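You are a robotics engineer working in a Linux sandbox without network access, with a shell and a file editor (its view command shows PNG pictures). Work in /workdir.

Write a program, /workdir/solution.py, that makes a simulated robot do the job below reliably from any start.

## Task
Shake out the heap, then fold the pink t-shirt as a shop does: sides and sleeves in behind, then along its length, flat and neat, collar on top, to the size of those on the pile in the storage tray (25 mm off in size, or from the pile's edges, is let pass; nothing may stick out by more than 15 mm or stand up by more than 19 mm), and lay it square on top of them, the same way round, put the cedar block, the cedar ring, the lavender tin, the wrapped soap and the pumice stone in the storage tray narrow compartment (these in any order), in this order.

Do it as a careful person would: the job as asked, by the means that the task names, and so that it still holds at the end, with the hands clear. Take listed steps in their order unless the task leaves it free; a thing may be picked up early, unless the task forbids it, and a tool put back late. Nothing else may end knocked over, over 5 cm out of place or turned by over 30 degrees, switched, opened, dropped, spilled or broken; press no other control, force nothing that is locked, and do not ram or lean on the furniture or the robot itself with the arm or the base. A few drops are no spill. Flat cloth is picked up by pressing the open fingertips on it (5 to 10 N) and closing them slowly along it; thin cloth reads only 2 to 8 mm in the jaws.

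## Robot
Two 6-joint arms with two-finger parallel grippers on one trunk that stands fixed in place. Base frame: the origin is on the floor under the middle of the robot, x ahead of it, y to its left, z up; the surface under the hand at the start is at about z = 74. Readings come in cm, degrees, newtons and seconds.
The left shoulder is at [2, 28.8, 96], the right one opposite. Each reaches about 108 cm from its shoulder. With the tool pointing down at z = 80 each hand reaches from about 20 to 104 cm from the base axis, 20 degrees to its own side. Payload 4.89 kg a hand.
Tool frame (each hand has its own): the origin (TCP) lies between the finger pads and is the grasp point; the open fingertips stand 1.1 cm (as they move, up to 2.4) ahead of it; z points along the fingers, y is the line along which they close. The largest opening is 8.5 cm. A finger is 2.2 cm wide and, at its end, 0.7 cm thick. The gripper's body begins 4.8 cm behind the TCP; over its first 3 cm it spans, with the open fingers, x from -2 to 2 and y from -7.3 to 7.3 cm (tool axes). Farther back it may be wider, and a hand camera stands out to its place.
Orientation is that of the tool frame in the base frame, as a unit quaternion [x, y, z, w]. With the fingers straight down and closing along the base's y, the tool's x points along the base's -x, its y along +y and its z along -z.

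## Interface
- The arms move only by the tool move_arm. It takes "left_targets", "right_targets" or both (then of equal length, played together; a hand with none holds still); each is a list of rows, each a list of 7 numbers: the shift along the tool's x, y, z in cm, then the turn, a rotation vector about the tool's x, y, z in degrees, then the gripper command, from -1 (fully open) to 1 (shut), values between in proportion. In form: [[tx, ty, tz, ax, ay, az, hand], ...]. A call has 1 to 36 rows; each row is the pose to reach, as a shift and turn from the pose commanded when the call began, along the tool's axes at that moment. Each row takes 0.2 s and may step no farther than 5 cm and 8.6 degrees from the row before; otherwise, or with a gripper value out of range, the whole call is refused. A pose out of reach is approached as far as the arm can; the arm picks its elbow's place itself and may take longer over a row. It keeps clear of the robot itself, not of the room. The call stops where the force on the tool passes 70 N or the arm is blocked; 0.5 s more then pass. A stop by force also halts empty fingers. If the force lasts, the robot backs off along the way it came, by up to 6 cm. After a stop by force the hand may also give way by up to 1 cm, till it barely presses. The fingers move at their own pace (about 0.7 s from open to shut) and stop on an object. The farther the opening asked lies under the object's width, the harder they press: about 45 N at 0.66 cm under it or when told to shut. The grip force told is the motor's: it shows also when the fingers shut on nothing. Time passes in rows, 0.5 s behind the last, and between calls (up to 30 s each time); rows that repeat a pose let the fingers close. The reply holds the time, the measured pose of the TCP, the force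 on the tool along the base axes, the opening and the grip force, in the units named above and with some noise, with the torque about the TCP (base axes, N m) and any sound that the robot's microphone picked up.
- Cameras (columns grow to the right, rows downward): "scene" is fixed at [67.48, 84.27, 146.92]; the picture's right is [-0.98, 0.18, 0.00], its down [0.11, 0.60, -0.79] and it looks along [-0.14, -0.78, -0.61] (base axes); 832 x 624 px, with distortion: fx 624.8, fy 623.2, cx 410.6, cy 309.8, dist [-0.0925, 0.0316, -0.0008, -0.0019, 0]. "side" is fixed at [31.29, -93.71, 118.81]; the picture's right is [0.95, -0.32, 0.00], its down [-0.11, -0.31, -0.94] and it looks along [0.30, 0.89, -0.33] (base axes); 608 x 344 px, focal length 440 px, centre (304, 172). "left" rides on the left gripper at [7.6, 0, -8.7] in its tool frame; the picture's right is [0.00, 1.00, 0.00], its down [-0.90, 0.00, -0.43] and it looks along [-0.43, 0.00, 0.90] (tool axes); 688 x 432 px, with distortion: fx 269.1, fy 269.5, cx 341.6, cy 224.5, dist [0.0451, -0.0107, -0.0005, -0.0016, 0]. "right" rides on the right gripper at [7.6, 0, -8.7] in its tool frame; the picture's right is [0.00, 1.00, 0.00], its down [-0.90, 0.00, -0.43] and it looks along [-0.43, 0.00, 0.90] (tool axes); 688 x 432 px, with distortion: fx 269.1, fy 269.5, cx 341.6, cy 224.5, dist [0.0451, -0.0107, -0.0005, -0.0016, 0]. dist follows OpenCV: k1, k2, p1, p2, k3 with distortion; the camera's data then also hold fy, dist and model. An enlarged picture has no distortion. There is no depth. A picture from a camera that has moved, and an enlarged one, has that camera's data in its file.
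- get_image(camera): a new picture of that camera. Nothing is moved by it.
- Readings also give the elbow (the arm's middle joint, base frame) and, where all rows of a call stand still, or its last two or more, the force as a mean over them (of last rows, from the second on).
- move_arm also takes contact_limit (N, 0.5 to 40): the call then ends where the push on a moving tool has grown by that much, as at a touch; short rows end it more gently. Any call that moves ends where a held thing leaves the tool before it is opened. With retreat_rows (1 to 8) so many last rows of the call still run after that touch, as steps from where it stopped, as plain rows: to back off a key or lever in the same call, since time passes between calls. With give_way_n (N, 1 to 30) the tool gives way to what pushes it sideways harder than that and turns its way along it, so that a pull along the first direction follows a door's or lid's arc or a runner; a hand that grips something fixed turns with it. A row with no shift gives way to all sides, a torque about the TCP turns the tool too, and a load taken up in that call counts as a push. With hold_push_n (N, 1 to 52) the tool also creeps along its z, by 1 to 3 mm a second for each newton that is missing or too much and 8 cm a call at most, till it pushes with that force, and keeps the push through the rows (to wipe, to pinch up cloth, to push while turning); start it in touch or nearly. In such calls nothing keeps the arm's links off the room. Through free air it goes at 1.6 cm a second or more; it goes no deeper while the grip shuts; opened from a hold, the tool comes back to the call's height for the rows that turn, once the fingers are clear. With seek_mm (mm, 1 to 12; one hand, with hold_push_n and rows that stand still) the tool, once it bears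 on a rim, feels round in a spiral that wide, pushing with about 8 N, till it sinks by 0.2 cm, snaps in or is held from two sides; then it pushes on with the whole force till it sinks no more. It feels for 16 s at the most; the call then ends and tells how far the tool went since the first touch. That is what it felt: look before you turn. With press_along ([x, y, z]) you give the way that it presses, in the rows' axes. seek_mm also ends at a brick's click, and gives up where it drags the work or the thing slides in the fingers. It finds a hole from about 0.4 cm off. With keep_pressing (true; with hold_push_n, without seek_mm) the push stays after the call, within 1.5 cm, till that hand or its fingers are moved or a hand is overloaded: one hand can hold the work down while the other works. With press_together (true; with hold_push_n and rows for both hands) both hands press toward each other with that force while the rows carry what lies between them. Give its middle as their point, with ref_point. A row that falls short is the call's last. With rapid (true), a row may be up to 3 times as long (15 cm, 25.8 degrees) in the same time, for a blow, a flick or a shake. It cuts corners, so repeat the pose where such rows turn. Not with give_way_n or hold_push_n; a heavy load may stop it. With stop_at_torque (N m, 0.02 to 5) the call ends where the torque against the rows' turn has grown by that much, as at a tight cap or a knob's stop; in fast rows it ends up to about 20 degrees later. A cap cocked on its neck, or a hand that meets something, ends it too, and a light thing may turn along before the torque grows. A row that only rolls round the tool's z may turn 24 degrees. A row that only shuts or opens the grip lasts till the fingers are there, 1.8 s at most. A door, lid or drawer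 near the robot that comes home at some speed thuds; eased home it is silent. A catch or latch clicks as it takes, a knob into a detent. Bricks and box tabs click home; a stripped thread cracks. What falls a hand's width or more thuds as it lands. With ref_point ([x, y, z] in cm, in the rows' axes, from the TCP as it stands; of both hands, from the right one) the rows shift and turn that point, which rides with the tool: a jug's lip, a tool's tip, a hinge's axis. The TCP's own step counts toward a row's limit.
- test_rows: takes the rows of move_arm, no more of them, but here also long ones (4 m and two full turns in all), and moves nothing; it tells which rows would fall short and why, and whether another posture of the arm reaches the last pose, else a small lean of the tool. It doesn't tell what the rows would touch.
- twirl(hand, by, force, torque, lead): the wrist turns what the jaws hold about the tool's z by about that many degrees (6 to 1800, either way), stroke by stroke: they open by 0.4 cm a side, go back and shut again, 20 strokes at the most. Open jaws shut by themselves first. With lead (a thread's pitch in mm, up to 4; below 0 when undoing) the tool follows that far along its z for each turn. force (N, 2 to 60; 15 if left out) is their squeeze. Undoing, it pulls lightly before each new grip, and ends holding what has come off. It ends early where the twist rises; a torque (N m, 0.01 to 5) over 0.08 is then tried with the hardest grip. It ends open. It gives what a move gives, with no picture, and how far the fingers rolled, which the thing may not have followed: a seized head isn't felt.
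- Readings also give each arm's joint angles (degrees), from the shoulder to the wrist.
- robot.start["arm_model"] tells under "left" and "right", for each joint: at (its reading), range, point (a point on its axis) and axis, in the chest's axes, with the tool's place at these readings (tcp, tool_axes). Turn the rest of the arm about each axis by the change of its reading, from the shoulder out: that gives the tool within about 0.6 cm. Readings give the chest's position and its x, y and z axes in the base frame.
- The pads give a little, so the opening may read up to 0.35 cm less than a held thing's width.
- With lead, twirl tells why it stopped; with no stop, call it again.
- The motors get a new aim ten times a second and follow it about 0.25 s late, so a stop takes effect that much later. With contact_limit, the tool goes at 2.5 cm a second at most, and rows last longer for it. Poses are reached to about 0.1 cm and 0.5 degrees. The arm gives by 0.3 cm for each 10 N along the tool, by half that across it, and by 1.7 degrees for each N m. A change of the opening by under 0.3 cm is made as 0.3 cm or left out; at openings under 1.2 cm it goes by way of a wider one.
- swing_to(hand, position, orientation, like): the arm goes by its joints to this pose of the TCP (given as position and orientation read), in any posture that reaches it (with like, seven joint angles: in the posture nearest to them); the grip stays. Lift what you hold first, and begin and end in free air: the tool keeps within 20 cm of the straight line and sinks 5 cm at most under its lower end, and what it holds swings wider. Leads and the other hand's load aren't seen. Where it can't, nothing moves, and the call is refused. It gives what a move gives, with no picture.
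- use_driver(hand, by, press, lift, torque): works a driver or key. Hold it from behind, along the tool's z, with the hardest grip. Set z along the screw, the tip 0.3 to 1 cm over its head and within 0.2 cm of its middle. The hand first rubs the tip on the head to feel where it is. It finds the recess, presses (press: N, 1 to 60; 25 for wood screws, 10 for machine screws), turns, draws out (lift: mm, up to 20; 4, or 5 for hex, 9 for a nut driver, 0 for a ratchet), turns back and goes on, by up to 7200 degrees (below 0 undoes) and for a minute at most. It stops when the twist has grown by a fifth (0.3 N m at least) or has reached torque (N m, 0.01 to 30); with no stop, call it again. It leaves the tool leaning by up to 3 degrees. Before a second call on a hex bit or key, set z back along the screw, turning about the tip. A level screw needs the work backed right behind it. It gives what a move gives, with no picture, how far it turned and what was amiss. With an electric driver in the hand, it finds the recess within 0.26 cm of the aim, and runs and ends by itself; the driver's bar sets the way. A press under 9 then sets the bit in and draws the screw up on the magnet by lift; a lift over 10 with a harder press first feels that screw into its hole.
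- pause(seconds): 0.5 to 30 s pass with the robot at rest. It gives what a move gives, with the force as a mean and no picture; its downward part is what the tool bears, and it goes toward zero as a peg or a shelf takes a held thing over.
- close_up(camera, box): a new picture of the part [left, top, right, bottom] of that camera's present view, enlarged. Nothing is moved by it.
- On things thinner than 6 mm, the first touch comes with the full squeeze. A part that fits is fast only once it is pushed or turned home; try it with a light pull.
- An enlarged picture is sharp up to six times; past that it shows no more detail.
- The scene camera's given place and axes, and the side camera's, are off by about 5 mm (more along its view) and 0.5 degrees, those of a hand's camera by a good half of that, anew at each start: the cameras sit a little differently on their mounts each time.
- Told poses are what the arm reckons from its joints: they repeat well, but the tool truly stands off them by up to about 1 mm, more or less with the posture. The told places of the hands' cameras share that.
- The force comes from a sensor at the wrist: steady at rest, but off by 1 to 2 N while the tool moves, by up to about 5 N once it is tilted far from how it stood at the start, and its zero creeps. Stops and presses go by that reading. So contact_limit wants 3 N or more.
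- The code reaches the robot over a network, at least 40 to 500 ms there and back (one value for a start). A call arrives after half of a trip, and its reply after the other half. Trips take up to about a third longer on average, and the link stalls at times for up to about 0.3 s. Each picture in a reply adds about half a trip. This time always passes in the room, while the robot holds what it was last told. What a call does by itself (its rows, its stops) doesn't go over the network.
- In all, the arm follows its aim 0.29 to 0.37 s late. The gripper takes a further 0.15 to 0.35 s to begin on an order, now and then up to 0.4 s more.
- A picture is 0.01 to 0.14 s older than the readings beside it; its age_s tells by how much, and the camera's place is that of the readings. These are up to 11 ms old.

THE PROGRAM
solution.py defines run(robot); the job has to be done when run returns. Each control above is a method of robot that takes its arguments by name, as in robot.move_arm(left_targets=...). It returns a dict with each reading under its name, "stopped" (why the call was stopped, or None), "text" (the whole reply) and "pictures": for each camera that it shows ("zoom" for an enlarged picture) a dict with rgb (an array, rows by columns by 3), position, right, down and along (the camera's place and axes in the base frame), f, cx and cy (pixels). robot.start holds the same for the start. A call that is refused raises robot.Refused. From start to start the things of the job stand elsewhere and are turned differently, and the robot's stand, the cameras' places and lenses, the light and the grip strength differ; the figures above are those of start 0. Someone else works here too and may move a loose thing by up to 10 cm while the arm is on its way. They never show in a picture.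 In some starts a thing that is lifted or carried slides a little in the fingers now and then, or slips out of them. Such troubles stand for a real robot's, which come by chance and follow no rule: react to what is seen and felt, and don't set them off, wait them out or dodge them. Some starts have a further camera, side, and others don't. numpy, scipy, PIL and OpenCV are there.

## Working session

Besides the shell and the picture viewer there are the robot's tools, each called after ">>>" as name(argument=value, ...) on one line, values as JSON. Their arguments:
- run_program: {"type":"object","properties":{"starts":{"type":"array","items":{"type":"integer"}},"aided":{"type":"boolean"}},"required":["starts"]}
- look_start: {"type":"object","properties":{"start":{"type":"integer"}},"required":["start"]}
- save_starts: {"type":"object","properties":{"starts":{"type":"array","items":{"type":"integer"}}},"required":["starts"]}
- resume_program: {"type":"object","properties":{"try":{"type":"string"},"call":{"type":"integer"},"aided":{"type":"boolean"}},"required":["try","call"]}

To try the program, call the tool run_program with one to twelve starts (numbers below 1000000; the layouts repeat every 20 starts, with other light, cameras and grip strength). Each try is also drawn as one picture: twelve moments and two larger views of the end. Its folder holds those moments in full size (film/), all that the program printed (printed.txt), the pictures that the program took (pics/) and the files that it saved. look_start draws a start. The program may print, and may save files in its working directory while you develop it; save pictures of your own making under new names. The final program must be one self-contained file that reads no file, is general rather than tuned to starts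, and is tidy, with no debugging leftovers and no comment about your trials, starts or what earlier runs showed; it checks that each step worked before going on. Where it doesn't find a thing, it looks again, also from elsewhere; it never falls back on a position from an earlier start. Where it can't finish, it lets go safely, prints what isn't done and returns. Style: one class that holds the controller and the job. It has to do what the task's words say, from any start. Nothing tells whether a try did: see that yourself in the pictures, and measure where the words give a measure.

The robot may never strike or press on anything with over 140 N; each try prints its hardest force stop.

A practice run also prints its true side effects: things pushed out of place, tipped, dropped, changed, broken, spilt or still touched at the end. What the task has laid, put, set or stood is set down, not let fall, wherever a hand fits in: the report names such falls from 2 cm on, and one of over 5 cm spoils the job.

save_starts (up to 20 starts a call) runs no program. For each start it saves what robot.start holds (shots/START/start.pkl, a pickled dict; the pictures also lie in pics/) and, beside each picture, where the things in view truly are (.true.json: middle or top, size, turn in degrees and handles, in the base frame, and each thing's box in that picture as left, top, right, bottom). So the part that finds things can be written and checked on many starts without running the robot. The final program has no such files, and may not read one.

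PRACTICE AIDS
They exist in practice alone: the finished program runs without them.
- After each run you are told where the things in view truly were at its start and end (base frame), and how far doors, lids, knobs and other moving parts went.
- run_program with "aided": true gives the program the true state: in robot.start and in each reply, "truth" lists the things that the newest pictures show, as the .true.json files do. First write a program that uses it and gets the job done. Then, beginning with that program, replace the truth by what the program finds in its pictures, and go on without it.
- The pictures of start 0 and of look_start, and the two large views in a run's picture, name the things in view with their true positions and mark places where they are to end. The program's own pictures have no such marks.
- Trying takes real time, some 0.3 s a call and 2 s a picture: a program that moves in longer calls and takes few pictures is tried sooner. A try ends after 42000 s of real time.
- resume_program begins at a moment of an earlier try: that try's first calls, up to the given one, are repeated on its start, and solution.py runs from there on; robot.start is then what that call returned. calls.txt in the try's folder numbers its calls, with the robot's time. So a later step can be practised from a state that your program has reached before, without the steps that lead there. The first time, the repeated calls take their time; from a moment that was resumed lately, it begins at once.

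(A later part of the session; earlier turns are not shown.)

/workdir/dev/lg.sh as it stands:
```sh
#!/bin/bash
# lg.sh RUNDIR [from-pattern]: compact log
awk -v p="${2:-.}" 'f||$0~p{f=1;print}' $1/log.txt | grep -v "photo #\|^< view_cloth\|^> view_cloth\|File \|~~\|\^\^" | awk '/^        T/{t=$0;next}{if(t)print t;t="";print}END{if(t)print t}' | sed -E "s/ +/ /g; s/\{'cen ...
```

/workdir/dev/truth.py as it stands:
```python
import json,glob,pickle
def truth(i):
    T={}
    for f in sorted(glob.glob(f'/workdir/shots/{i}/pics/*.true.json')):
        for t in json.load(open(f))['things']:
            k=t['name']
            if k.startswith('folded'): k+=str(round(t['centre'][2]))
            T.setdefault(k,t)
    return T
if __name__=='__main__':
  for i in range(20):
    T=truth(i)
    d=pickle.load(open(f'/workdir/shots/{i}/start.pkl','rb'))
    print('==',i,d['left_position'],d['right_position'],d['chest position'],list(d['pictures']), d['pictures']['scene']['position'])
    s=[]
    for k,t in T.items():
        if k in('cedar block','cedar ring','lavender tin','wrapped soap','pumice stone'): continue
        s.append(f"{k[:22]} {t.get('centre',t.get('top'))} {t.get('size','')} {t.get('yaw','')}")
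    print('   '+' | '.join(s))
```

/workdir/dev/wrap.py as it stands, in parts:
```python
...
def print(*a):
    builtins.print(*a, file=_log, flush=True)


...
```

```bash
cd /workdir; ls runs | tail -30; python3 dev/views.py $(ls -d runs/014_* | tr '\n' ' '); python3 -c "
import cv2; print(cv2.imread('dev/o.png').shape)"
```

```text
006_start48
006_start9
007_start0
007_start1
007_start16
007_start19
007_start2
007_start9
008_start0
008_start1
008_start15
008_start2
008_start7
008_start9
009_start0
009_start1
009_start15
009_start2
009_start7
009_start9
010_start7
011_start7
012_start7
013_start7
014_start21
014_start22
014_start29
014_start35
014_start36
014_start39
(2840, 1676, 3)
```

View /workdir/dev/o.png

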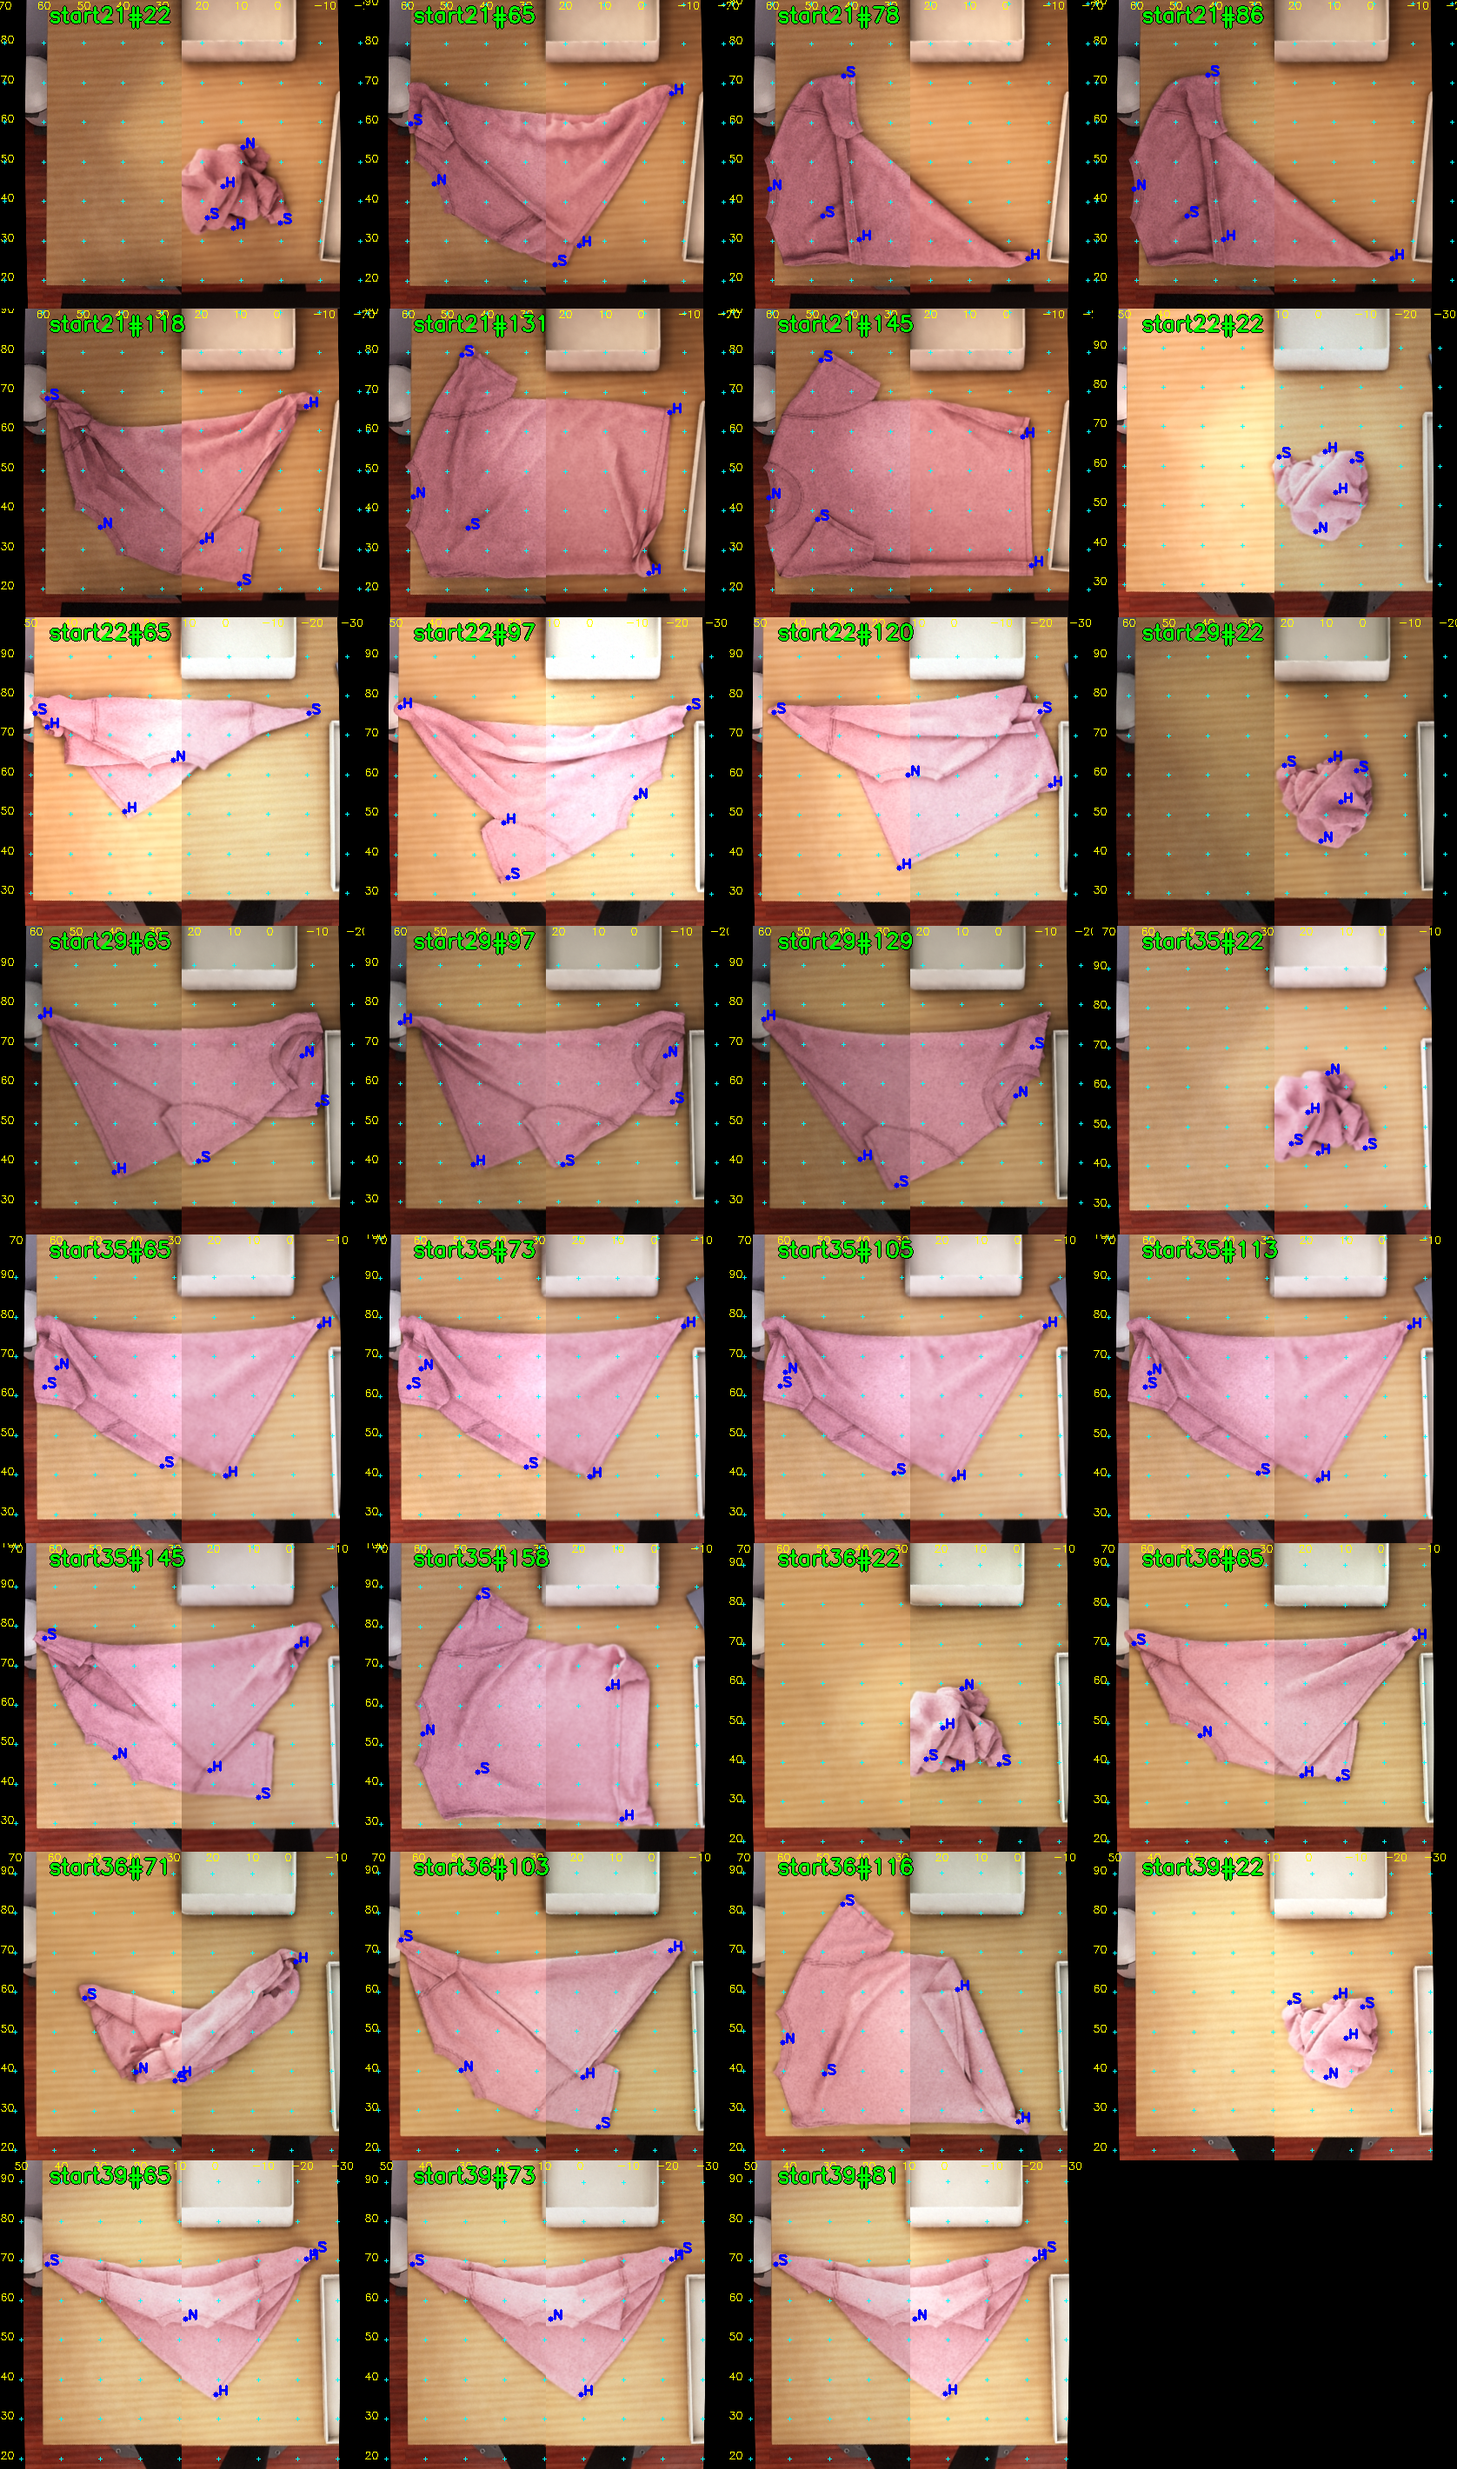

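```bash
cd /workdir; for s in 21 36; do dev/lg.sh runs/014_start$s | awk '/hold_push/{print prev; print} {prev=$0}' | cut -c1-170 | head -24; echo; done; for s in 21 22 29 35 36 39; do grep -m1 -E "^[0-9.]+ [0-9.]+ [0-9.]+ \[" runs/014_start$s/log.txt; done; cat dev/kin.py; cat dev/dry.py
```

```text
 T ([43.0 -5.9 74.1] [46.8 -3.6 74.1] [51.8 11.2 74.4] [37.8 0.9 74.1] [45.5 10.4 75.3]) top_z: 92.4, lies_open: 0.15}
 1386s c80.3 #37 n14 {hold_push_n:9} | l [39.1 8.8 74.2 -75.2 0.3 0.0] e0.5 F[0.6 0.5 10.3] w0.72 g12 
 T ([49.1 41.5 74.4] [39.9 21.8 74.2] [52.3 38.0 74.1] [46.2 64.8 84.2] [50.3 61.0 74.6]) top_z: 93.1, lies_open: 0.23}
 2128s c101.6 #46 n14 {hold_push_n:9} | r [41.0 24.4 74.1 84.7 0.1 0.4] e0.6 F[-1.2 1.4 7.7] w0.4 g36 
 T ([51.1 -5.7 75.7] [45.1 -26.0 89.5] [45.0 -1.9 74.1] [37.6 31.9 74.1] [48.3 19.9 74.6]) top_z: 91.9, lies_open: 0.27}
 2950s c126.7 #55 n14 {hold_push_n:9} | l [47.0 32.0 74.1 -95.7 0.2 0.1] e0.5 F[-5.9 0.0 22.0] w0.51 g5 
 T ([29.0 16.5 76.0] [67.4 -7.0 74.2] [24.1 22.6 74.6] [59.7 59.0 75.2] [44.7 53.1 74.2]) top_z: 78.6, lies_open: 0.51}
 4096s c165.1 #69 n14 {hold_push_n:9} | l [32.2 36.6 74.2 -50.0 -4.8 5.4] F[-3.7 -2.9 24.1] w0.4 g14 | r [67.1 -4.9 73.8 129.9 0.0 -0.0] e0.8 F[-3.5 -1.3 11.1] w0.4 g36 
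 4529s c191.7 #82 n11 | r [25.6 -2.2 74.0 96.3 -0.2 -0.1] F[0.1 -0.2 -0.7] w6.04 g0 
 4548s c194.5 #83 n14 {hold_push_n:9} stopped in row 6 (right hand): the held thing left the tool; the comma | r [25.7 -2.1 73.6 96.2 0.0 -0.2] e1.0 F[0.4 -0.1 0.4] w4.6 
 4588s c205.6 #90 n11 | r [25.5 -2.3 74.1 96.6 -0.3 -0.3] F[0.1 0.2 -0.5] w6.04 g0 
 4826s c214.9 #91 n14 {hold_push_n:9} | r [25.7 -2.2 73.9 96.6 -0.0 0.2] e0.7 F[-5.0 -2.0 9.7] w0.47 g11 
 T ([47.6 -9.2 74.2] [46.0 -25.3 89.3] [45.1 3.4 74.8] [52.0 27.5 74.2] [41.9 15.5 74.4]) top_z: 93.3, lies_open: 0.24}
 5575s c239.7 #99 n14 {hold_push_n:9} | l [50.8 25.6 74.2 -81.9 -0.0 -0.6] F[-0.8 -1.0 8.1] w0.65 g16 
 T ([49.2 37.4 75.6] [36.0 17.5 74.2] [53.8 22.0 74.1] [46.5 68.5 89.4] [48.5 49.3 74.2]) top_z: 91.9, lies_open: 0.25}
 6119s c258.7 #108 n14 {hold_push_n:9} | r [38.8 18.2 74.1 67.2 0.4 -0.0] e0.6 F[-2.2 1.7 7.9] w0.47 g36 
 6753s c285.6 #121 n11 | l [26.0 26.2 74.0 -37.6 -7.3 5.6] F[-0.3 0.2 -0.1] w6.04 g0 | r [67.3 -5.7 74.0 142.7 0.0 -0.0] F[-0.3 0.3 -0.6] w5.97 g0 
 7175s c296.4 #122 n14 {hold_push_n:9} | l [26.0 26.1 74.2 -37.5 -7.0 5.5] F[0.3 0.1 14.7] w0.47 g9 | r [67.2 -5.7 73.8 142.3 0.0 -0.0] e0.8 F[-4.8 -1.0 12.6] w0.47 g36 
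 7854s c321.2 #135 n10 | l [64.5 52.0 73.9 -91.5 0.2 -0.0] F[-0.3 0.5 0.4] w6.0 g0 | r [63.4 -3.9 74.1 88.5 0.2 -0.2] F[0.1 0.4 -0.5] w6.08 g0 
 8245s c334.0 #136 n14 {hold_push_n:9} | l [64.5 52.1 74.1 -91.5 0.1 -0.2] e0.5 F[-1.7 0.0 9.1] w0.51 g5 | r [63.3 -3.9 74.1 88.7 0.1 0.4] e0.6 F[-0.5 1.2 9.1] w0.36 g36 
 T ([25.2 -5.6 75.1] [58.7 -3.4 76.5] [78.0 47.8 74.5] [37.8 48.6 75.0] [43.2 60.8 72.7]) top_z: 76.5, lies_open: 0.85}
 9272s c369.4 #150 n14 {hold_push_n:9} | r [26.1 -3.3 74.1 47.5 0.1 0.6] e0.5 F[-1.0 0.3 9.5] w0.61 g11 

 T ([45.9 -2.0 74.1] [50.5 -3.7 74.1] [54.0 3.1 74.1] [39.1 4.2 74.1] [55.2 5.1 74.8]) top_z: 92.3, lies_open: 0.15}
 1302s c73.7 #37 n14 {hold_push_n:9} | l [43.1 11.3 74.4 -78.7 0.3 0.0] F[1.0 -0.1 9.6] w0.72 g11 
 T ([50.4 43.4 74.6] [44.9 21.7 74.1] [50.9 46.6 74.1] [46.5 68.9 83.6] [50.7 63.0 74.2]) top_z: 92.6, lies_open: 0.24}
 2040s c96.4 #46 n14 {hold_push_n:9} | r [44.6 23.9 74.2 85.1 0.2 0.3] F[0.5 -1.4 9.4] w0.61 g11 
 T ([52.1 -7.1 74.2] [47.6 -26.1 89.4] [53.7 -3.9 74.1] [38.7 25.9 74.1] [54.4 6.8 74.2]) top_z: 91.8, lies_open: 0.28}
 2945s c121.3 #55 n14 {hold_push_n:9} | l [41.5 26.0 74.3 -61.8 -0.0 -0.3] F[-1.4 -0.8 9.2] w0.64 g9 
 T ([38.9 28.4 76.3] [69.2 -0.6 77.6] [37.7 29.5 74.2] [58.5 52.3 74.4] [39.9 39.4 74.5]) top_z: 81.2, lies_open: 0.29}
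 4382s c173.1 #76 n14 {hold_push_n:9} | r [68.1 1.0 74.1 133.6 -0.1 0.4] e0.5 F[-0.6 1.7 9.4] w0.45 g30 
 T ([40.5 2.7 75.8] [47.6 -26.0 93.2] [48.8 -4.0 74.1] [41.6 28.8 74.1] [51.0 9.8 74.2]) top_z: 93.3, lies_open: 0.25}
 5083s c195.4 #84 n14 {hold_push_n:9} | l [42.8 26.3 74.1 -69.3 -0.1 0.1] e0.5 F[-6.2 1.0 28.4] w0.51 g5 
 T ([49.0 44.1 74.1] [44.6 17.4 74.1] [46.1 27.4 74.1] [47.4 72.9 91.1] [53.5 55.4 74.2]) top_z: 92.2, lies_open: 0.29}
 5676s c215.0 #93 n14 {hold_push_n:9} | r [44.3 16.7 74.4 66.4 0.2 0.1] F[-0.2 0.9 8.4] w0.45 g30 
 T ([38.4 18.4 75.4] [70.4 -4.2 75.8] [25.8 14.5 75.2] [73.2 64.4 75.9] [40.2 49.2 74.2]) top_z: 77.3, lies_open: 0.59}
 6475s c250.2 #107 n14 {hold_push_n:9} | l [30.0 29.9 74.2 -40.2 -4.5 3.7] F[-0.2 0.1 3.2] w0.45 g7 | r [70.4 -4.4 74.0 139.5 0.0 -0.0] e0.6 F[1.1 0.4 4.9] w0.8 g18 
 T ([60.7 15.9 76.3] [27.0 0.5 76.8] [39.3 49.7 74.1] [82.2 45.1 74.8] [47.2 60.2 74.2]) top_z: 78.6, lies_open: 0.67}
 7330s c282.1 #121 n14 {hold_push_n:9} | r [26.8 0.3 73.9 50.6 0.0 -0.1] e0.7 F[-1.8 -0.9 9.2] w0.48 g30 

19.0 98.5 59.5 [43.4 -37.4 -5.3] [36.1 27.5] [44.3 -33.0 -6.3]
28.0 108.0 49.5 [52.5 -50.6 -2.6] [38.2 30.3] [52.8 -47.2 0.6]
28.0 107.5 59.0 [52.9 -39.1 2.1] [35.7 27.2] [53.2 -34.7 1.4]
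29.0 108.5 65.0 [51.6 -35.5 3.1] [36.4 27.9] [51.5 -31.2 2.2]
23.5 103.5 64.5 [47.6 -35.4 2.8] [35.8 27.3] [47.8 -31.1 2.0]
23.5 103.0 44.5 [46.1 -51.8 2.5] [36.3 27.4] [46.1 -47.6 1.5]
import numpy as np
from scipy.spatial.transform import Rotation as Rot
def ik(hand,p,R):
    """returns (q, points, problem)"""
    p=np.array(p,float); R=np.array(R,float)
    if hand=='right':
        M=np.diag([1,-1,1.]); p=M@p; R=M@R@M
    b=np.array([6,42,96.]); w=p-R[:,2]*24.2-b; D=np.hypot(w[0],w[1]); bad=[]
    if D<13.5: return None,None,'axis'
    phi=np.arctan2(w[1],w[0])+np.arcsin(13.4/D)
    f=np.array([np.cos(phi),np.sin(phi),0]); l=np.array([-f[1],f[0],0]); z=R[:,2]
    a=np.cross(z,l); s=np.linalg.norm(a); a=a/max(s,1e-9)
    q6=np.degrees(np.arccos(np.clip(-z@l,-1,1)))
    w1=w-10*a; r,h=w1@f,w1[2]; d=np.hypot(r,h)
    c=(d*d-42.5**2-39.2**2)/(2*42.5*39.2)
    if c>np.cos(np.radians(2)): bad.append(f'reach+{d-81.68:.1f}')
    q4=np.arccos(np.clip(c,-1,1)); q2=np.arctan2(r,h)-np.arctan2(39.2*np.sin(q4),42.5+39.2*np.cos(q4))
    q5=np.degrees(q2+q4-np.arctan2(a@f,a[2]))+90
    if q5>300: q5-=360
    q7=np.degrees(np.arctan2(-R[:,0]@np.cross(-z,a),-R[:,0]@a))
    q=np.array([-np.degrees(phi),np.degrees(q2),np.degrees(q4),q5,q6,q7])
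    for i,(lo,hi) in enumerate([(-170,170),(-95,112),(0,164),(-66,273),(12,168),(-175,175)]):
        if not lo<=q[i]<=hi: bad.append(f'q{i}={q[i]:.0f}')
    e=b+42.5*(np.sin(q2)*f+np.cos(q2)*np.array([0,0,1.])); W1=b+r*f+np.array([0,0,h])
    pts=np.array([b-13.8*l,e-13.8*l,e,W1,W1-13.4*l,b+w,p-R[:,2]*8,p])
    if hand=='right': pts=pts*[1,-1,1]
    return q,pts,' '.join(bad)
RAD=np.array([6,6,5,5,5,4.8,2.5])
def gap(A,B):
    t=np.linspace(0,1,9)[None,:,None]
    a=(A[:-1,None]*(1-t)+A[1:,None]*t).reshape(-1,3); b=(B[:-1,None]*(1-t)+B[1:,None]*t).reshape(-1,3); r=np.repeat(RAD,9)
    return (np.linalg.norm(a[:,None]-b[None],axis=2)-r[:,None]-r[None]).min()
if __name__=='__main__':
    R=Rot.from_quat([0,1,0,0]).as_matrix()
    print(ik('left',[54.5,13.38,108.55],R)[0],ik('right',[57.82,-43.97,102.72],R)[0])
"""kinematic dry run of fold_hem, lay_on_pile for all layouts with nominal geometry"""
import sys; sys.path.insert(0,'/workdir/dev')
import numpy as np, cv2, main, traceback
from kin import ik,gap
from truth import truth
from mock import TABLE as TT
from scipy.spatial.transform import Rotation as Rot
class Dry(main.ShirtJob):
    def __init__(s,i):
        s.P={}; s.opening={'left':8.5,'right':8.5}; s.holding=set(); s.near,s.left_edge=TT[i]; s.far=s.near+80
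        T=truth(i); t=T['storage tray']; p=T['folded pink t-shirt77']
        s.tray=np.array([*t['centre'][:2],s.wrap(t['yaw'],90)]); s.pile=np.array([*p['centre'][:2],s.wrap(p['yaw'],90)]); s.pile_size=np.array([35.8,27.2]); s.tub=None
        s.P={h:s.camera_over(h,(s.near+30,s.middle+27*main.SIDE[h]),54) for h in main.SIDE}; s.readings={'stopped':None}; s.out=[]
    def now(s,h): return s.P[h].copy()
    def width(s,h): return max(1.0,s.opening[h])
    def photo(s,h): return None
    def cloth_in(s,*a): return None,None
    def send(s,tracks,options):
        name=[f.name for f in traceback.extract_stack() if f.name not in('send','move','travel')][-1]
        worst=(99,''); bad=''; lean=0
        for k in range(len(next(iter(tracks.values())))):
            for h in tracks: s.P[h]=tracks[h][k,:6]; s.opening[h]=tracks[h][k,6]
            S={}
            for h,p in s.P.items():
                R=s.axes(p); q,S[h],b=ik(h,p[:3]-2.5*R[:,2],R); bad=bad or (b and h+b); lean=max(lean,abs(np.degrees(np.arcsin(R[2,0 if 0 else 0]))))
            if all(v is not None for v in S.values()):
                g=gap(S['left'],S['right'])
                if g<worst[0]: worst=(g,f"l{s.P['left'].round().astype(int)} r{s.P['right'].round().astype(int)}")
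        s.out.append((name,worst,bad,lean))
    def shape(s,place,poly):
        pts=s.grid((s.near-8,s.far),(s.tray_edge-14,s.left_edge+8)); m=np.zeros(pts.shape[:2],'u1')
        W=(s.to_world(place,poly)-pts[0,0])/.25; cv2.fillPoly(m,[W[:,::-1].round().astype('i4')],1); return m>0,pts
def poly(L,W):
    half=[(-L/2,W/2),(L/2-3.2,W/2),(L/2-1.6,9.3),(L/2,7.5),(L/2-1.3,4),(L/2-1.6,0)]
    return np.array(half+[(a,-b) for a,b in half[-2::-1]])
for i in map(int,sys.argv[1:]) if len(sys.argv)>1 else range(20):
    J=Dry(i); strip=np.array([J.near+22.0,J.middle+1.5,90.]); size=np.array([68.8,28.8])
    J.fold_hem(strip,size,*J.shape(strip,poly(*size)))
    tip=J.P['left'][1]+8.2
    J.travel(**{h:J.camera_over(h,(J.near+30,J.middle+27*main.SIDE[h]),54) for h in main.SIDE}); J.travel(right=J.camera_over('right',J.pile[:2]+[0,2],56,back=9.5))
    b=np.array([strip[0],tip-18.25,90.]); size=np.array([36.5,29.2])
    J.lay_on_pile(b,size,*J.shape(b,poly(*size))); J.leave_pile()
    print(i,TT[i],'pile',J.pile.round(),'tip %.0f crease-tray %.1f'%(tip,tip-36.5-J.tray_edge),'side lean %.0f'%max(o[3] for o in J.out if o[0] in('lay_on_pile','smooth_collar')))
    for n,(g,w),bad,_ in J.out:
        if g<4 or bad: print('     ',n,'%.1f'%g,w,bad)
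```

```bash
cd /workdir; cat dev/mock.py; cat dev/tl.py
```

```text
import sys,pickle,os,numpy as np,cv2
from scipy.spatial.transform import Rotation as Rot
from scipy.spatial import Delaunay
from scipy.sparse import csr_matrix,csgraph
sys.path.insert(0,'/workdir/dev')
from kin import ik,gap
from truth import truth
from vis import project
HALF=[(23.5,0),(23.8,39.7),(28.8,38.3),(36,50.3),(28.4,57.3),(21,61.4),(9.3,65.1),(7.5,66.7),(4,65.4),(0,65.1)]
TABLE=[(23,55),(18,60),(28,50),(28,60),(28,50),(23,55),(28,60),(23,45),(28,50),(28,60),(23,55),(23,60),(28,50),(23,50),(23,65),(28,65),(23,65),(23,55),(28,60),(23,45)]
class Cloth:
    def __init__(s,c,rng):
        O=np.array(HALF+[(-x,y) for x,y in HALF[-2::-1]],float); P=[]
        for a,b in zip(O,np.roll(O,-1,0)):
            n=max(1,round(np.linalg.norm(b-a)/3)); P+=[a+(b-a)*i/n for i in range(n)]
        Of=O.astype('f4')
        P+=[(x+1.5*(j%2),y) for j,y in enumerate(np.arange(0,75,2.6)) for x in np.arange(-45,45,3) if cv2.pointPolygonTest(Of,(float(x+1.5*(j%2)),float(y)),True)>1.6]
        s.uv=U=np.array(P,float); T=Delaunay(U).simplices
        s.T=T=np.array([t for t in T if cv2.pointPolygonTest(Of,tuple(map(float,U[t].mean(0))),True)>.2])
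        E={}
        for t in T:
            for i in range(3): E.setdefault(tuple(sorted((t[i],t[(i+1)%3]))),[]).append(t[(i+2)%3])
        e=np.array(list(E)); bnd=np.array([v for v in E.values() if len(v)==2]); s.E=np.vstack([e,bnd]); s.k=np.r_[np.ones(len(e)),np.full(len(bnd),.02)]
        s.L=np.linalg.norm(U[s.E[:,0]]-U[s.E[:,1]],axis=1); n=len(U); m=len(s.E)
        s.A=csr_matrix((np.r_[np.ones(m),-np.ones(m)],(np.r_[np.arange(m),np.arange(m)],s.E.T.ravel())),(m,n)); s.At=s.A.T.tocsr()
        D=np.linalg.norm(U[:,None]-U[None],axis=2); s.G=csgraph.shortest_path(csr_matrix(np.where(D<8,D,0)))
        s.own=[np.argmin(np.linalg.norm(U-q,axis=1)) for q in[(-24,0),(24,0),(-HALF[3][0],HALF[3][1]),HALF[3],HALF[-1]]]
        X=U-U.mean(0)
        for i in range(7):
            a=rng.uniform(0,6.3); d=np.array([np.cos(a),np.sin(a)]); t=X@d; k=np.quantile(t,.65); X=X-2*np.maximum(t-k,0)[:,None]*d
        s.x=np.c_[X-X.mean(0)+c[:2],74.3+rng.uniform(0,2,n)]; s.v=np.zeros((n,3)); s.pin={}; s.lay=rng.uniform(0,.05,n)
    def step(s,poses,dt,box):
        if not s.pin and np.abs(s.v).max()<1: return
        s.v[:,2]-=981*dt; s.v*=1-2.0*dt; y=s.x+s.v*dt
        tg=[(i,poses[h][0]+o@poses[h][1].T) for h,(i,o) in s.pin.items()]
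        for i,t in tg:
            d=y-t[0]; r=np.linalg.norm(d,axis=1)+1e-9; y-=d*(np.maximum(r-s.G[i[0]]-1,0)/r)[:,None]
        on=(s.x[:,0]>box[0])&(s.x[:,1]<box[1])&(s.x[:,2]>73)
        for it in range(10):
            d=s.A@y; r=np.sqrt((d*d).sum(1))+1e-9; y-=s.At@(d*(s.k*(1-s.L/r)*.25)[:,None])
            for i,t in tg: y[i]=t
        pen=np.where(on,np.maximum(np.where((np.abs(y[:,:2]-s.pile)<[18,14]).all(1),78.6,74.3)-y[:,2],0),0); y[:,2]+=pen
        m=y[:,:2]-s.x[:,:2]; r=np.linalg.norm(m,axis=1)+1e-9; y[:,:2]-=m*np.minimum(1,.8*pen/r)[:,None]
        s.v=(y-s.x)/dt; s.x=y
def rect(c,size,yaw,z):
    a=np.radians(yaw); u=np.array([np.cos(a),np.sin(a)]); v=np.array([-u[1],u[0]])
    return np.array([[*(np.array(c[:2])+u*i*size[0]/2+v*j*size[1]/2),z] for i,j in((1,1),(1,-1),(-1,-1),(-1,1))])
class Robot:
    class Refused(Exception): pass
    def __init__(s,i,seed=0,out='/tmp/mock'):
        s.mock=True
        s.d=pickle.load(open(f'/workdir/shots/{i}/start.pkl','rb')); s.T=truth(i); s.t=0; s.out=out; os.makedirs(out,exist_ok=True); s.n=0
        s.P={h:(np.array(s.d[h+'_position']),Rot.from_quat(s.d[h+'_orientation']).as_matrix()) for h in('left','right')}; s.g={'left':-1,'right':-1}
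        c=np.array(s.T['pink t-shirt']['centre']); s.c=Cloth(c,np.random.default_rng(seed+i))
        s.x0,s.y1=TABLE[i]; s.c.pile=np.array(s.T['folded pink t-shirt77']['centre'][:2]); t=s.T.get('clothes tub',dict(centre=[s.x0+40,s.y1-20],yaw=0)); s.tub=np.array([*t['centre'][:2],t['yaw']],float); s.tubhold=None
        s.start=dict(s.d); s.start['mock']=True; s.start['truth']=s.truth(); s.warn=set(); s.frames=[]
    def truth(s):
        t=dict(s.T['pink t-shirt']); x=s.c.x; t.update(centre=x.mean(0).round(1).tolist(),own_corners=x[s.c.own[:4]].round(1).tolist(),neck=x[s.c.own[4]].round(1).tolist(),top_z=round(x[:,2].max(),1))
        return [t]+[v for k,v in s.T.items() if k!='pink t-shirt']
    def read(s,stopped=None):
        r={'clock':s.t,'stopped':stopped,'text':'','pictures':{},'truth':s.truth()}
        F={h:np.zeros(3) for h in s.P}
        if len(s.c.pin)==2:
            d=s.P['left'][0]-s.P['right'][0]; n=np.linalg.norm(d); f=max(0,n-s.c.G[np.ix_(s.c.pin['left'][0],s.c.pin['right'][0])].min())*1.5
            F['left']=-d/n*f; F['right']=d/n*f
        for h,(p,R) in s.P.items():
            q=ik(h,p,R)[0]
            r.update({h+'_position':p.round(2).tolist(),h+'_orientation':Rot.from_matrix(R).as_quat().tolist(),h+'_wrist_force':F[h].round(1).tolist(),h+'_torque':[0,0,0],h+'_gripper_width':round(max((1-s.g[h])*4.25,.5*(h in s.c.pin or (h=='left' and bool(s.tubhold)))),2),h+'_grip_force':40*(s.g[h]>.9),h+'_joint angles':[0]*7 if q is None else [*q[:2],0,*q[2:]]})
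        return r
    def move_arm(s,left_targets=None,right_targets=None,rapid=False,hold_push_n=None,contact_limit=None,**kw):
        tr={h:np.array(v,float) for h,v in(('left',left_targets),('right',right_targets)) if v is not None}; s.n+=1
        N={len(v) for v in tr.values()}; assert len(N)==1; N=N.pop(); assert 1<=N<=36
        P0=dict(s.P); k=3 if rapid else 1; seq={}
        for h,v in tr.items():
            assert v.shape[1]==7 and np.isfinite(v).all() and abs(v[:,6]).max()<=1
            w=np.vstack([np.zeros(7),v]); Rs=Rot.from_rotvec(w[:,3:6],degrees=True)
            assert np.linalg.norm(np.diff(w[:,:3],axis=0),axis=1).max()<=5*k,'step'
            assert np.degrees((Rs[:-1].inv()*Rs[1:]).magnitude()).max()<=8.6*k,'turn'
            seq[h]=[(P0[h][0]+P0[h][1]@a[:3],P0[h][1]@r) for a,r in zip(w,Rs.as_matrix())]
            if hold_push_n: seq[h]=[(p+R[:,2]*max(0,p[2]+2.5*R[2,2]-74),R) for p,R in seq[h]]
        for i in range(N+2):
            j=min(i,N-1)
            for f in np.arange(1,21)/20:
                if i<N:
                    for h in tr: s.P[h]=(seq[h][j][0]*(1-f)+seq[h][j+1][0]*f,seq[h][j+1][1])
                s.c.step(s.P,.01,(s.x0,s.y1))
            for h in tr:
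                g=tr[h][j,6]
                if g>.9>=s.g[h]:
                    o=(s.c.x-s.P[h][0])@s.P[h][1]; d=np.linalg.norm(o-[0,0,2],axis=1); idx=np.argsort(d)[:max(2,(d<2.0).sum())]
                    if not hold_push_n and h=='left' and 9<np.linalg.norm(s.P[h][0][:2]-s.tub[:2])<13.5 and s.P[h][0][2]<83:
                        s.tubhold=(s.P[h][0].copy(),s.P[h][1].copy(),s.tub.copy())
                    elif d[idx[0]]<3.5 or (s.P[h][0][2]<90 and np.hypot(*o[idx[0],:2])<3.5 and not hold_push_n): s.c.pin[h]=(idx,o[idx]*[1,0,0]+[0,0,1.5])
                if g<.7:
                    s.c.pin.pop(h,None)
                    if h=='left': s.tubhold=None
                if s.tubhold and h=='left':
                    p0,R0,t0=s.tubhold; dR=s.P[h][1]@R0.T; a=np.arctan2(dR[1,0],dR[0,0]); v=t0[:2]-p0[:2]
                    s.tub=np.array([*(s.P[h][0][:2]+[v[0]*np.cos(a)-v[1]*np.sin(a),v[0]*np.sin(a)+v[1]*np.cos(a)]),t0[2]+np.degrees(a)])
                s.g[h]=g
            if contact_limit and len(s.c.pin)==2 and np.linalg.norm(s.read()['left_wrist_force'])>contact_limit: s.t+=i*.2+.5; return s.read('contact')
            S={h:ik(h,*s.P[h]) for h in s.P}
            w=[f'{h} {S[h][2]} at {s.P[h][0].round()}' for h in S if S[h][2]]
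            if all(v[1] is not None for v in S.values()):
                g=gap(S['left'][1],S['right'][1])
                if g<3: w.append(f'arms gap {g:.1f}')
                for h in S:
                    if S[h][1][:,0].max()>s.x0+77: w.append(f'{h} wall')
            for x in w:
                key=(s.n,x[:9])
                if key not in s.warn: s.warn.add(key); print(f'   !! call {s.n} row {i}:',x)
        s.t+=N*.2+.5+4*bool(hold_push_n)
        s.frames.append(s.render(dict(position=np.array([0,25,190.]),right=np.array([0,-1.,0]),down=np.array([-.866,0,-.5]),along=np.array([.5,0,-.866]),f=200,cx=160,cy=130),(240,320),True))
        return s.read()
    def face_up(s):
        X=s.c.x[s.c.T]; U=s.c.uv[s.c.T]; n=np.cross(X[:,1]-X[:,0],X[:,2]-X[:,0])[:,2]; a=U[:,1]-U[:,0]; b=U[:,2]-U[:,0]; m=a[:,0]*b[:,1]-a[:,1]*b[:,0]
        return (n*m).sum()>0
    def pause(s,seconds):
        for i in range(int(seconds*100)): s.c.step(s.P,.01,(s.x0,s.y1))
        s.t+=seconds; return s.read()
    def render(s,c,shape,arms=False):
        im=np.full((*shape,3),(190,185,205),'u1'); T=s.T
        def poly(Q,col,fine=8):
            Q=np.vstack([np.linspace(a,b,fine,endpoint=False) for a,b in zip(Q,np.roll(Q,-1,0))]); u,v=project(c,Q); k=u>-9e3
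            if k.sum()>2: cv2.fillPoly(im,[(np.c_[u,v][k]*16).astype('i4')],col,shift=4)
        poly(rect((s.x0+40,s.y1-70),(80,140),0,74),(190,150,105),60)
        t=T['storage tray']; poly(rect(t['centre'],t['size'],t['yaw'],77),(200,195,188))
        t=T['folded pink t-shirt77']; poly(rect(t['centre'],t['size'],t['yaw'],78.4),(185,115,132))
        for z in np.arange(74,83.1,.5): poly(rect(s.tub,(23.2,29),s.tub[2],z),(205,200,190))
        u,v=project(c,s.c.x); Q=np.c_[u,v][s.c.T]; X=s.c.x[s.c.T]; n=np.cross(X[:,1]-X[:,0],X[:,2]-X[:,0]); n/=np.linalg.norm(n,axis=1)[:,None]+1e-9
        for i in np.argsort(-np.linalg.norm(X.mean(1)-c['position'],axis=1)):
            if Q[i].min()>-9e3:
                k=(.7+.3*abs(n[i,2]))*(1 if n[i]@c['along']<0 else .88); cv2.fillConvexPoly(im,(Q[i]*16).astype('i4'),(200*k,130*k,148*k),shift=4)
        if arms:
            for h in s.P:
                p=ik(h,*s.P[h])[1]
                if p is not None: u,v=project(c,p); cv2.polylines(im,[np.c_[u,v].astype('i4')],False,(0,0,0),2)
            cv2.putText(im,f'{s.n} {s.t:.0f}s',(3,14),0,.5,(0,0,0),1)
        return im
    def cam(s,camera):
        c=dict(s.d['pictures'][camera])
        if camera in s.P:
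            p,R=s.P[camera]; c.update(position=p+R@[7.6,0,-8.7],right=R[:,1],down=R@[-.9027,0,-.4303],along=R@[-.4303,0,.9027])
        return c
    def get_image(s,camera):
        c=s.cam(camera); c['rgb']=s.render(c,c['rgb'].shape[:2]); s.t+=.2
        if camera in s.P:
            cv2.fillPoly(c['rgb'],[np.array([[0,380],[150,330],[215,270],[240,272],[235,330],[190,432],[0,432]]),np.array([[688,380],[535,330],[470,270],[442,272],[447,330],[495,432],[688,432]])],(30,30,30))
        cv2.imwrite(f'{s.out}/{s.n:03}_{camera}.png',c['rgb'][:,:,::-1]); return {'pictures':{camera:c},'stopped':None}
    def close_up(s,camera,box):
        c=s.cam(camera); H,W=c['rgb'].shape[:2]; k=min(W/(box[2]-box[0]),W/(box[3]-box[1])); c.pop('dist',None); c.pop('fy',None)
        c.update(f=c['f']*k,cx=(c['cx']-box[0])*k,cy=(c['cy']-box[1])*k); c['rgb']=s.render(c,(int((box[3]-box[1])*k),int((box[2]-box[0])*k))); s.t+=.2
        return {'pictures':{'zoom':c},'stopped':None}
if __name__=='__main__':
    import runpy,shutil,traceback
    from vis import tile,save
    out=f'/tmp/mock{sys.argv[1]}'; shutil.rmtree(out,ignore_errors=True)
    r=Robot(int(sys.argv[1]),int(sys.argv[2]) if len(sys.argv)>2 else 0,out); os.chdir(out)
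    try: runpy.run_path('/workdir/solution.py')['run'](r)
    except Exception: traceback.print_exc()
    print('time',r.t); save('/workdir/dev/o.png',tile(r.frames[-48:],8,240)); pickle.dump(r.frames,open('frames.pkl','wb'))
import sys,re; sys.path.insert(0,'/workdir/dev')
from views import *
def T_of(l): return np.array([[float(v) for v in g.split()] for g in re.findall(r'\[([-\d. ]+)\]',l)[:5]])
ims=[]
for d in sys.argv[1:]:
    L=open(d+'/log.txt').read().split('\n'); P={p[3]:p for p in photos(d)}
    for i,l in enumerate(L):
        if l.startswith('> take_lowest'):
            blk=[]
            for m in L[i+1:]:
                if m.startswith('< take_lowest') or m.startswith('folding') or m.startswith('Trace'): break
                blk.append(m)
            Ts=[T_of(m) for m in blk if m.startswith('        T')]
            pin=[m for m in blk if m.startswith('> pinch')]
            if not pin: continue
            hand=l.split('(')[1].split(')')[0]; spot=np.array(re.findall(r'\[([^\]]+)\]',pin[0])[0].split(),float)
            k=blk.index(pin[0]); ph=[m for m in blk[:k] if 'photo' in m][-1].split()[1]
            mv=[m for m in blk[:k] if re.match(r'\s+\d+s c',m)]
            hold=np.array(re.findall(r'\| '+hand[0]+r' \[([^\]]+)\]',mv[-1])[0].split(),float); top=np.array(re.findall(r'\| '+hand[0]+r' \[([^\]]+)\]',mv[0])[0].split(),float)
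            ws=[re.findall(r'w([\d.]+)',m)[-1] for m in blk[k:] if 'hold_push' in m]; ts=[float(re.findall(r' c([\d.]+)',m)[0]) for m in blk if re.match(r'\s+\d+s c',m)]
            tr=P[ph][2]
            print(d[-7:],ph,hand[0],'depth HHSSN',(top[2]-Ts[0][:,2]).round().astype(int),'trail %.0f'%np.linalg.norm(spot[:2]-hold[:2]),'to spot',np.linalg.norm(tr[:,:2]-spot[:2],axis=1).round().astype(int),'w',ws,'t %.1f'%(ts[-1]-ts[-2]))
            x=(spot[0]-18,spot[0]+18); y=(spot[1]-32,spot[1]+8) if hand=='right' else (spot[1]-8,spot[1]+32)
            im=marks(ortho(load(P[ph][1]),74.5,x,y,.15),tr,x,y,.15); cv2.circle(im,(int((y[1]-spot[1])/.15),int((x[1]-spot[0])/.15)),5,(0,255,0),2)
            ims.append(label(im,d[-2:]+ph))
save('/workdir/dev/o.png',tile(ims,7))
```

```bash
cd /workdir; python3 dev/tl.py runs/014_start21 runs/014_start22 runs/014_start29 runs/014_start35 runs/014_start36 runs/014_start39; for s in 21 22 29 35 36 39; do echo $s $(grep -A0 "^< stretch" runs/014_start$s/log.txt | cut -d' ' -f3); done
```

```text
start21 #34 r depth HHSSN [36 32 36 41 33] trail 26 to spot [15 15 13  8  7] w ['0.72'] t 11.2
start21 #43 l depth HHSSN [52 68 50  6 15] trail 43 to spot [19  3 18 41 38] w ['0.4'] t 7.5
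start21 #52 r depth HHSSN [40  1 50 73 65] trail 56 to spot [38 58 34  9 12] w ['0.51'] t 11.1
start21 #96 r depth HHSSN [38  1 49 70 64] trail 50 to spot [35 51 23  2 13] w ['0.65'] t 11.3
start21 #105 l depth HHSSN [49 73 65  0 33] trail 49 to spot [22  3 15 51 33] w ['0.47'] t 5.2
start22 #34 r depth HHSSN [32 32 40 41 36] trail 22 to spot [ 3  8 13  2 13] w ['0.76'] t 9.0
start22 #43 l depth HHSSN [ 1 38 61  0 30] trail 37 to spot [35 24  2 38 24] w ['0.44'] t 4.8
start22 #52 r depth HHSSN [73 48  0 64 32] trail 48 to spot [ 3 12 49  2 32] w ['0.84'] t 4.1
start22 #75 r depth HHSSN [73 50  0 65 32] trail 50 to spot [ 3 21 51  6 33] w ['0.76'] t 10.8
start22 #84 l depth HHSSN [ 0 37 71 48 62] trail 52 to spot [54 33  3 31 12] w ['0.53'] t 8.6
start22 #107 l depth HHSSN [52 74 67  0 34] trail 45 to spot [16  5  1 46 25] w ['0.84'] t 10.1
start29 #34 r depth HHSSN [33 31 38 42 34] trail 20 to spot [ 5  2  8  8 14] w ['0.64'] t 11.2
start29 #43 l depth HHSSN [ 4  2 48 58 58] trail 39 to spot [43 41 19  8  6] w ['0.39'] t 6.5
start29 #52 r depth HHSSN [60 68 42 21  7] trail 51 to spot [14  3 35 43 50] w ['0.39'] t 6.9
start29 #75 l depth HHSSN [39  0 49 72 66] trail 50 to spot [32 53 24  9  6] w ['0.48'] t 8.7
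start29 #84 r depth HHSSN [58 68 43 18  6] trail 50 to spot [16  4 31 43 51] w ['0.48'] t 10.9
start29 #107 l depth HHSSN [37  0 49 71 66] trail 54 to spot [39 58 32  8 12] w ['0.48'] t 4.9
start29 #116 r depth HHSSN [55 73 52  5 17] trail 53 to spot [28  3 31 51 45] w ['0.45'] t 9.1
start35 #34 r depth HHSSN [35 33 38 42 36] trail 28 to spot [17 22 11  9  9] w ['0.63'] t 10.6
start35 #43 l depth HHSSN [52 69 51  5 17] trail 48 to spot [23  2 22 49 43] w ['0.49'] t 8.6
start35 #52 r depth HHSSN [43  1 52 76 67] trail 52 to spot [38 54 21 18  7] w ['0.73'] t 8.8
start35 #83 r depth HHSSN [39  0 51 73 66] trail 52 to spot [35 54 27 16 11] w ['0.66'] t 8.8
start35 #92 l depth HHSSN [56 68 45 14  8] trail 52 to spot [19  3 28 50 50] w ['0.32'] t 5.8
start35 #123 r depth HHSSN [39  2 50 72 65] trail 52 to spot [37 55 29  1 13] w ['0.53'] t 8.8
start35 #132 l depth HHSSN [52 75 66  0 33] trail 54 to spot [27  6 16 55 36] w ['0.59'] t 10.8
start36 #34 r depth HHSSN [38 34 36 40 30] trail 27 to spot [14 17 14  8 14] w ['0.72'] t 9.3
start36 #43 l depth HHSSN [53 70 53  6 18] trail 46 to spot [20  2 24 45 40] w ['0.61'] t 9.2
start36 #52 r depth HHSSN [40  1 38 68 54] trail 50 to spot [35 53 32  3 23] w ['0.64'] t 11.5
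start36 #81 r depth HHSSN [38 -2 47 71 62] trail 50 to spot [24 53 31  3 18] w ['0.51'] t 9.3
start36 #90 l depth HHSSN [52 76 65 -2 32] trail 53 to spot [28  1 11 56 40] w ['0.45'] t 6.4
start39 #34 r depth HHSSN [32 30 38 42 33] trail 21 to spot [ 3  7 12  2 17] w ['0.73'] t 10.7
start39 #43 l depth HHSSN [42 66 62  0 33] trail 40 to spot [19  2  3 40 25] w ['0.68'] t 10.3
start39 #52 r depth HHSSN [39  1  1 63 29] trail 45 to spot [12 46 49  2 28] w ['0.51'] t 10.7
21 74.8 -- 57.7 -- 74.3 -- 55.3 -- 60.1
22 69.0 -- 74.6 -- 66.5
29 72.0 -- 73.2 -- 74.0
35 71.4 -- 74.4 -- 70.4 -- 49.9
36 71.0 -- 74.7 -- 55.8
39 69.8
```

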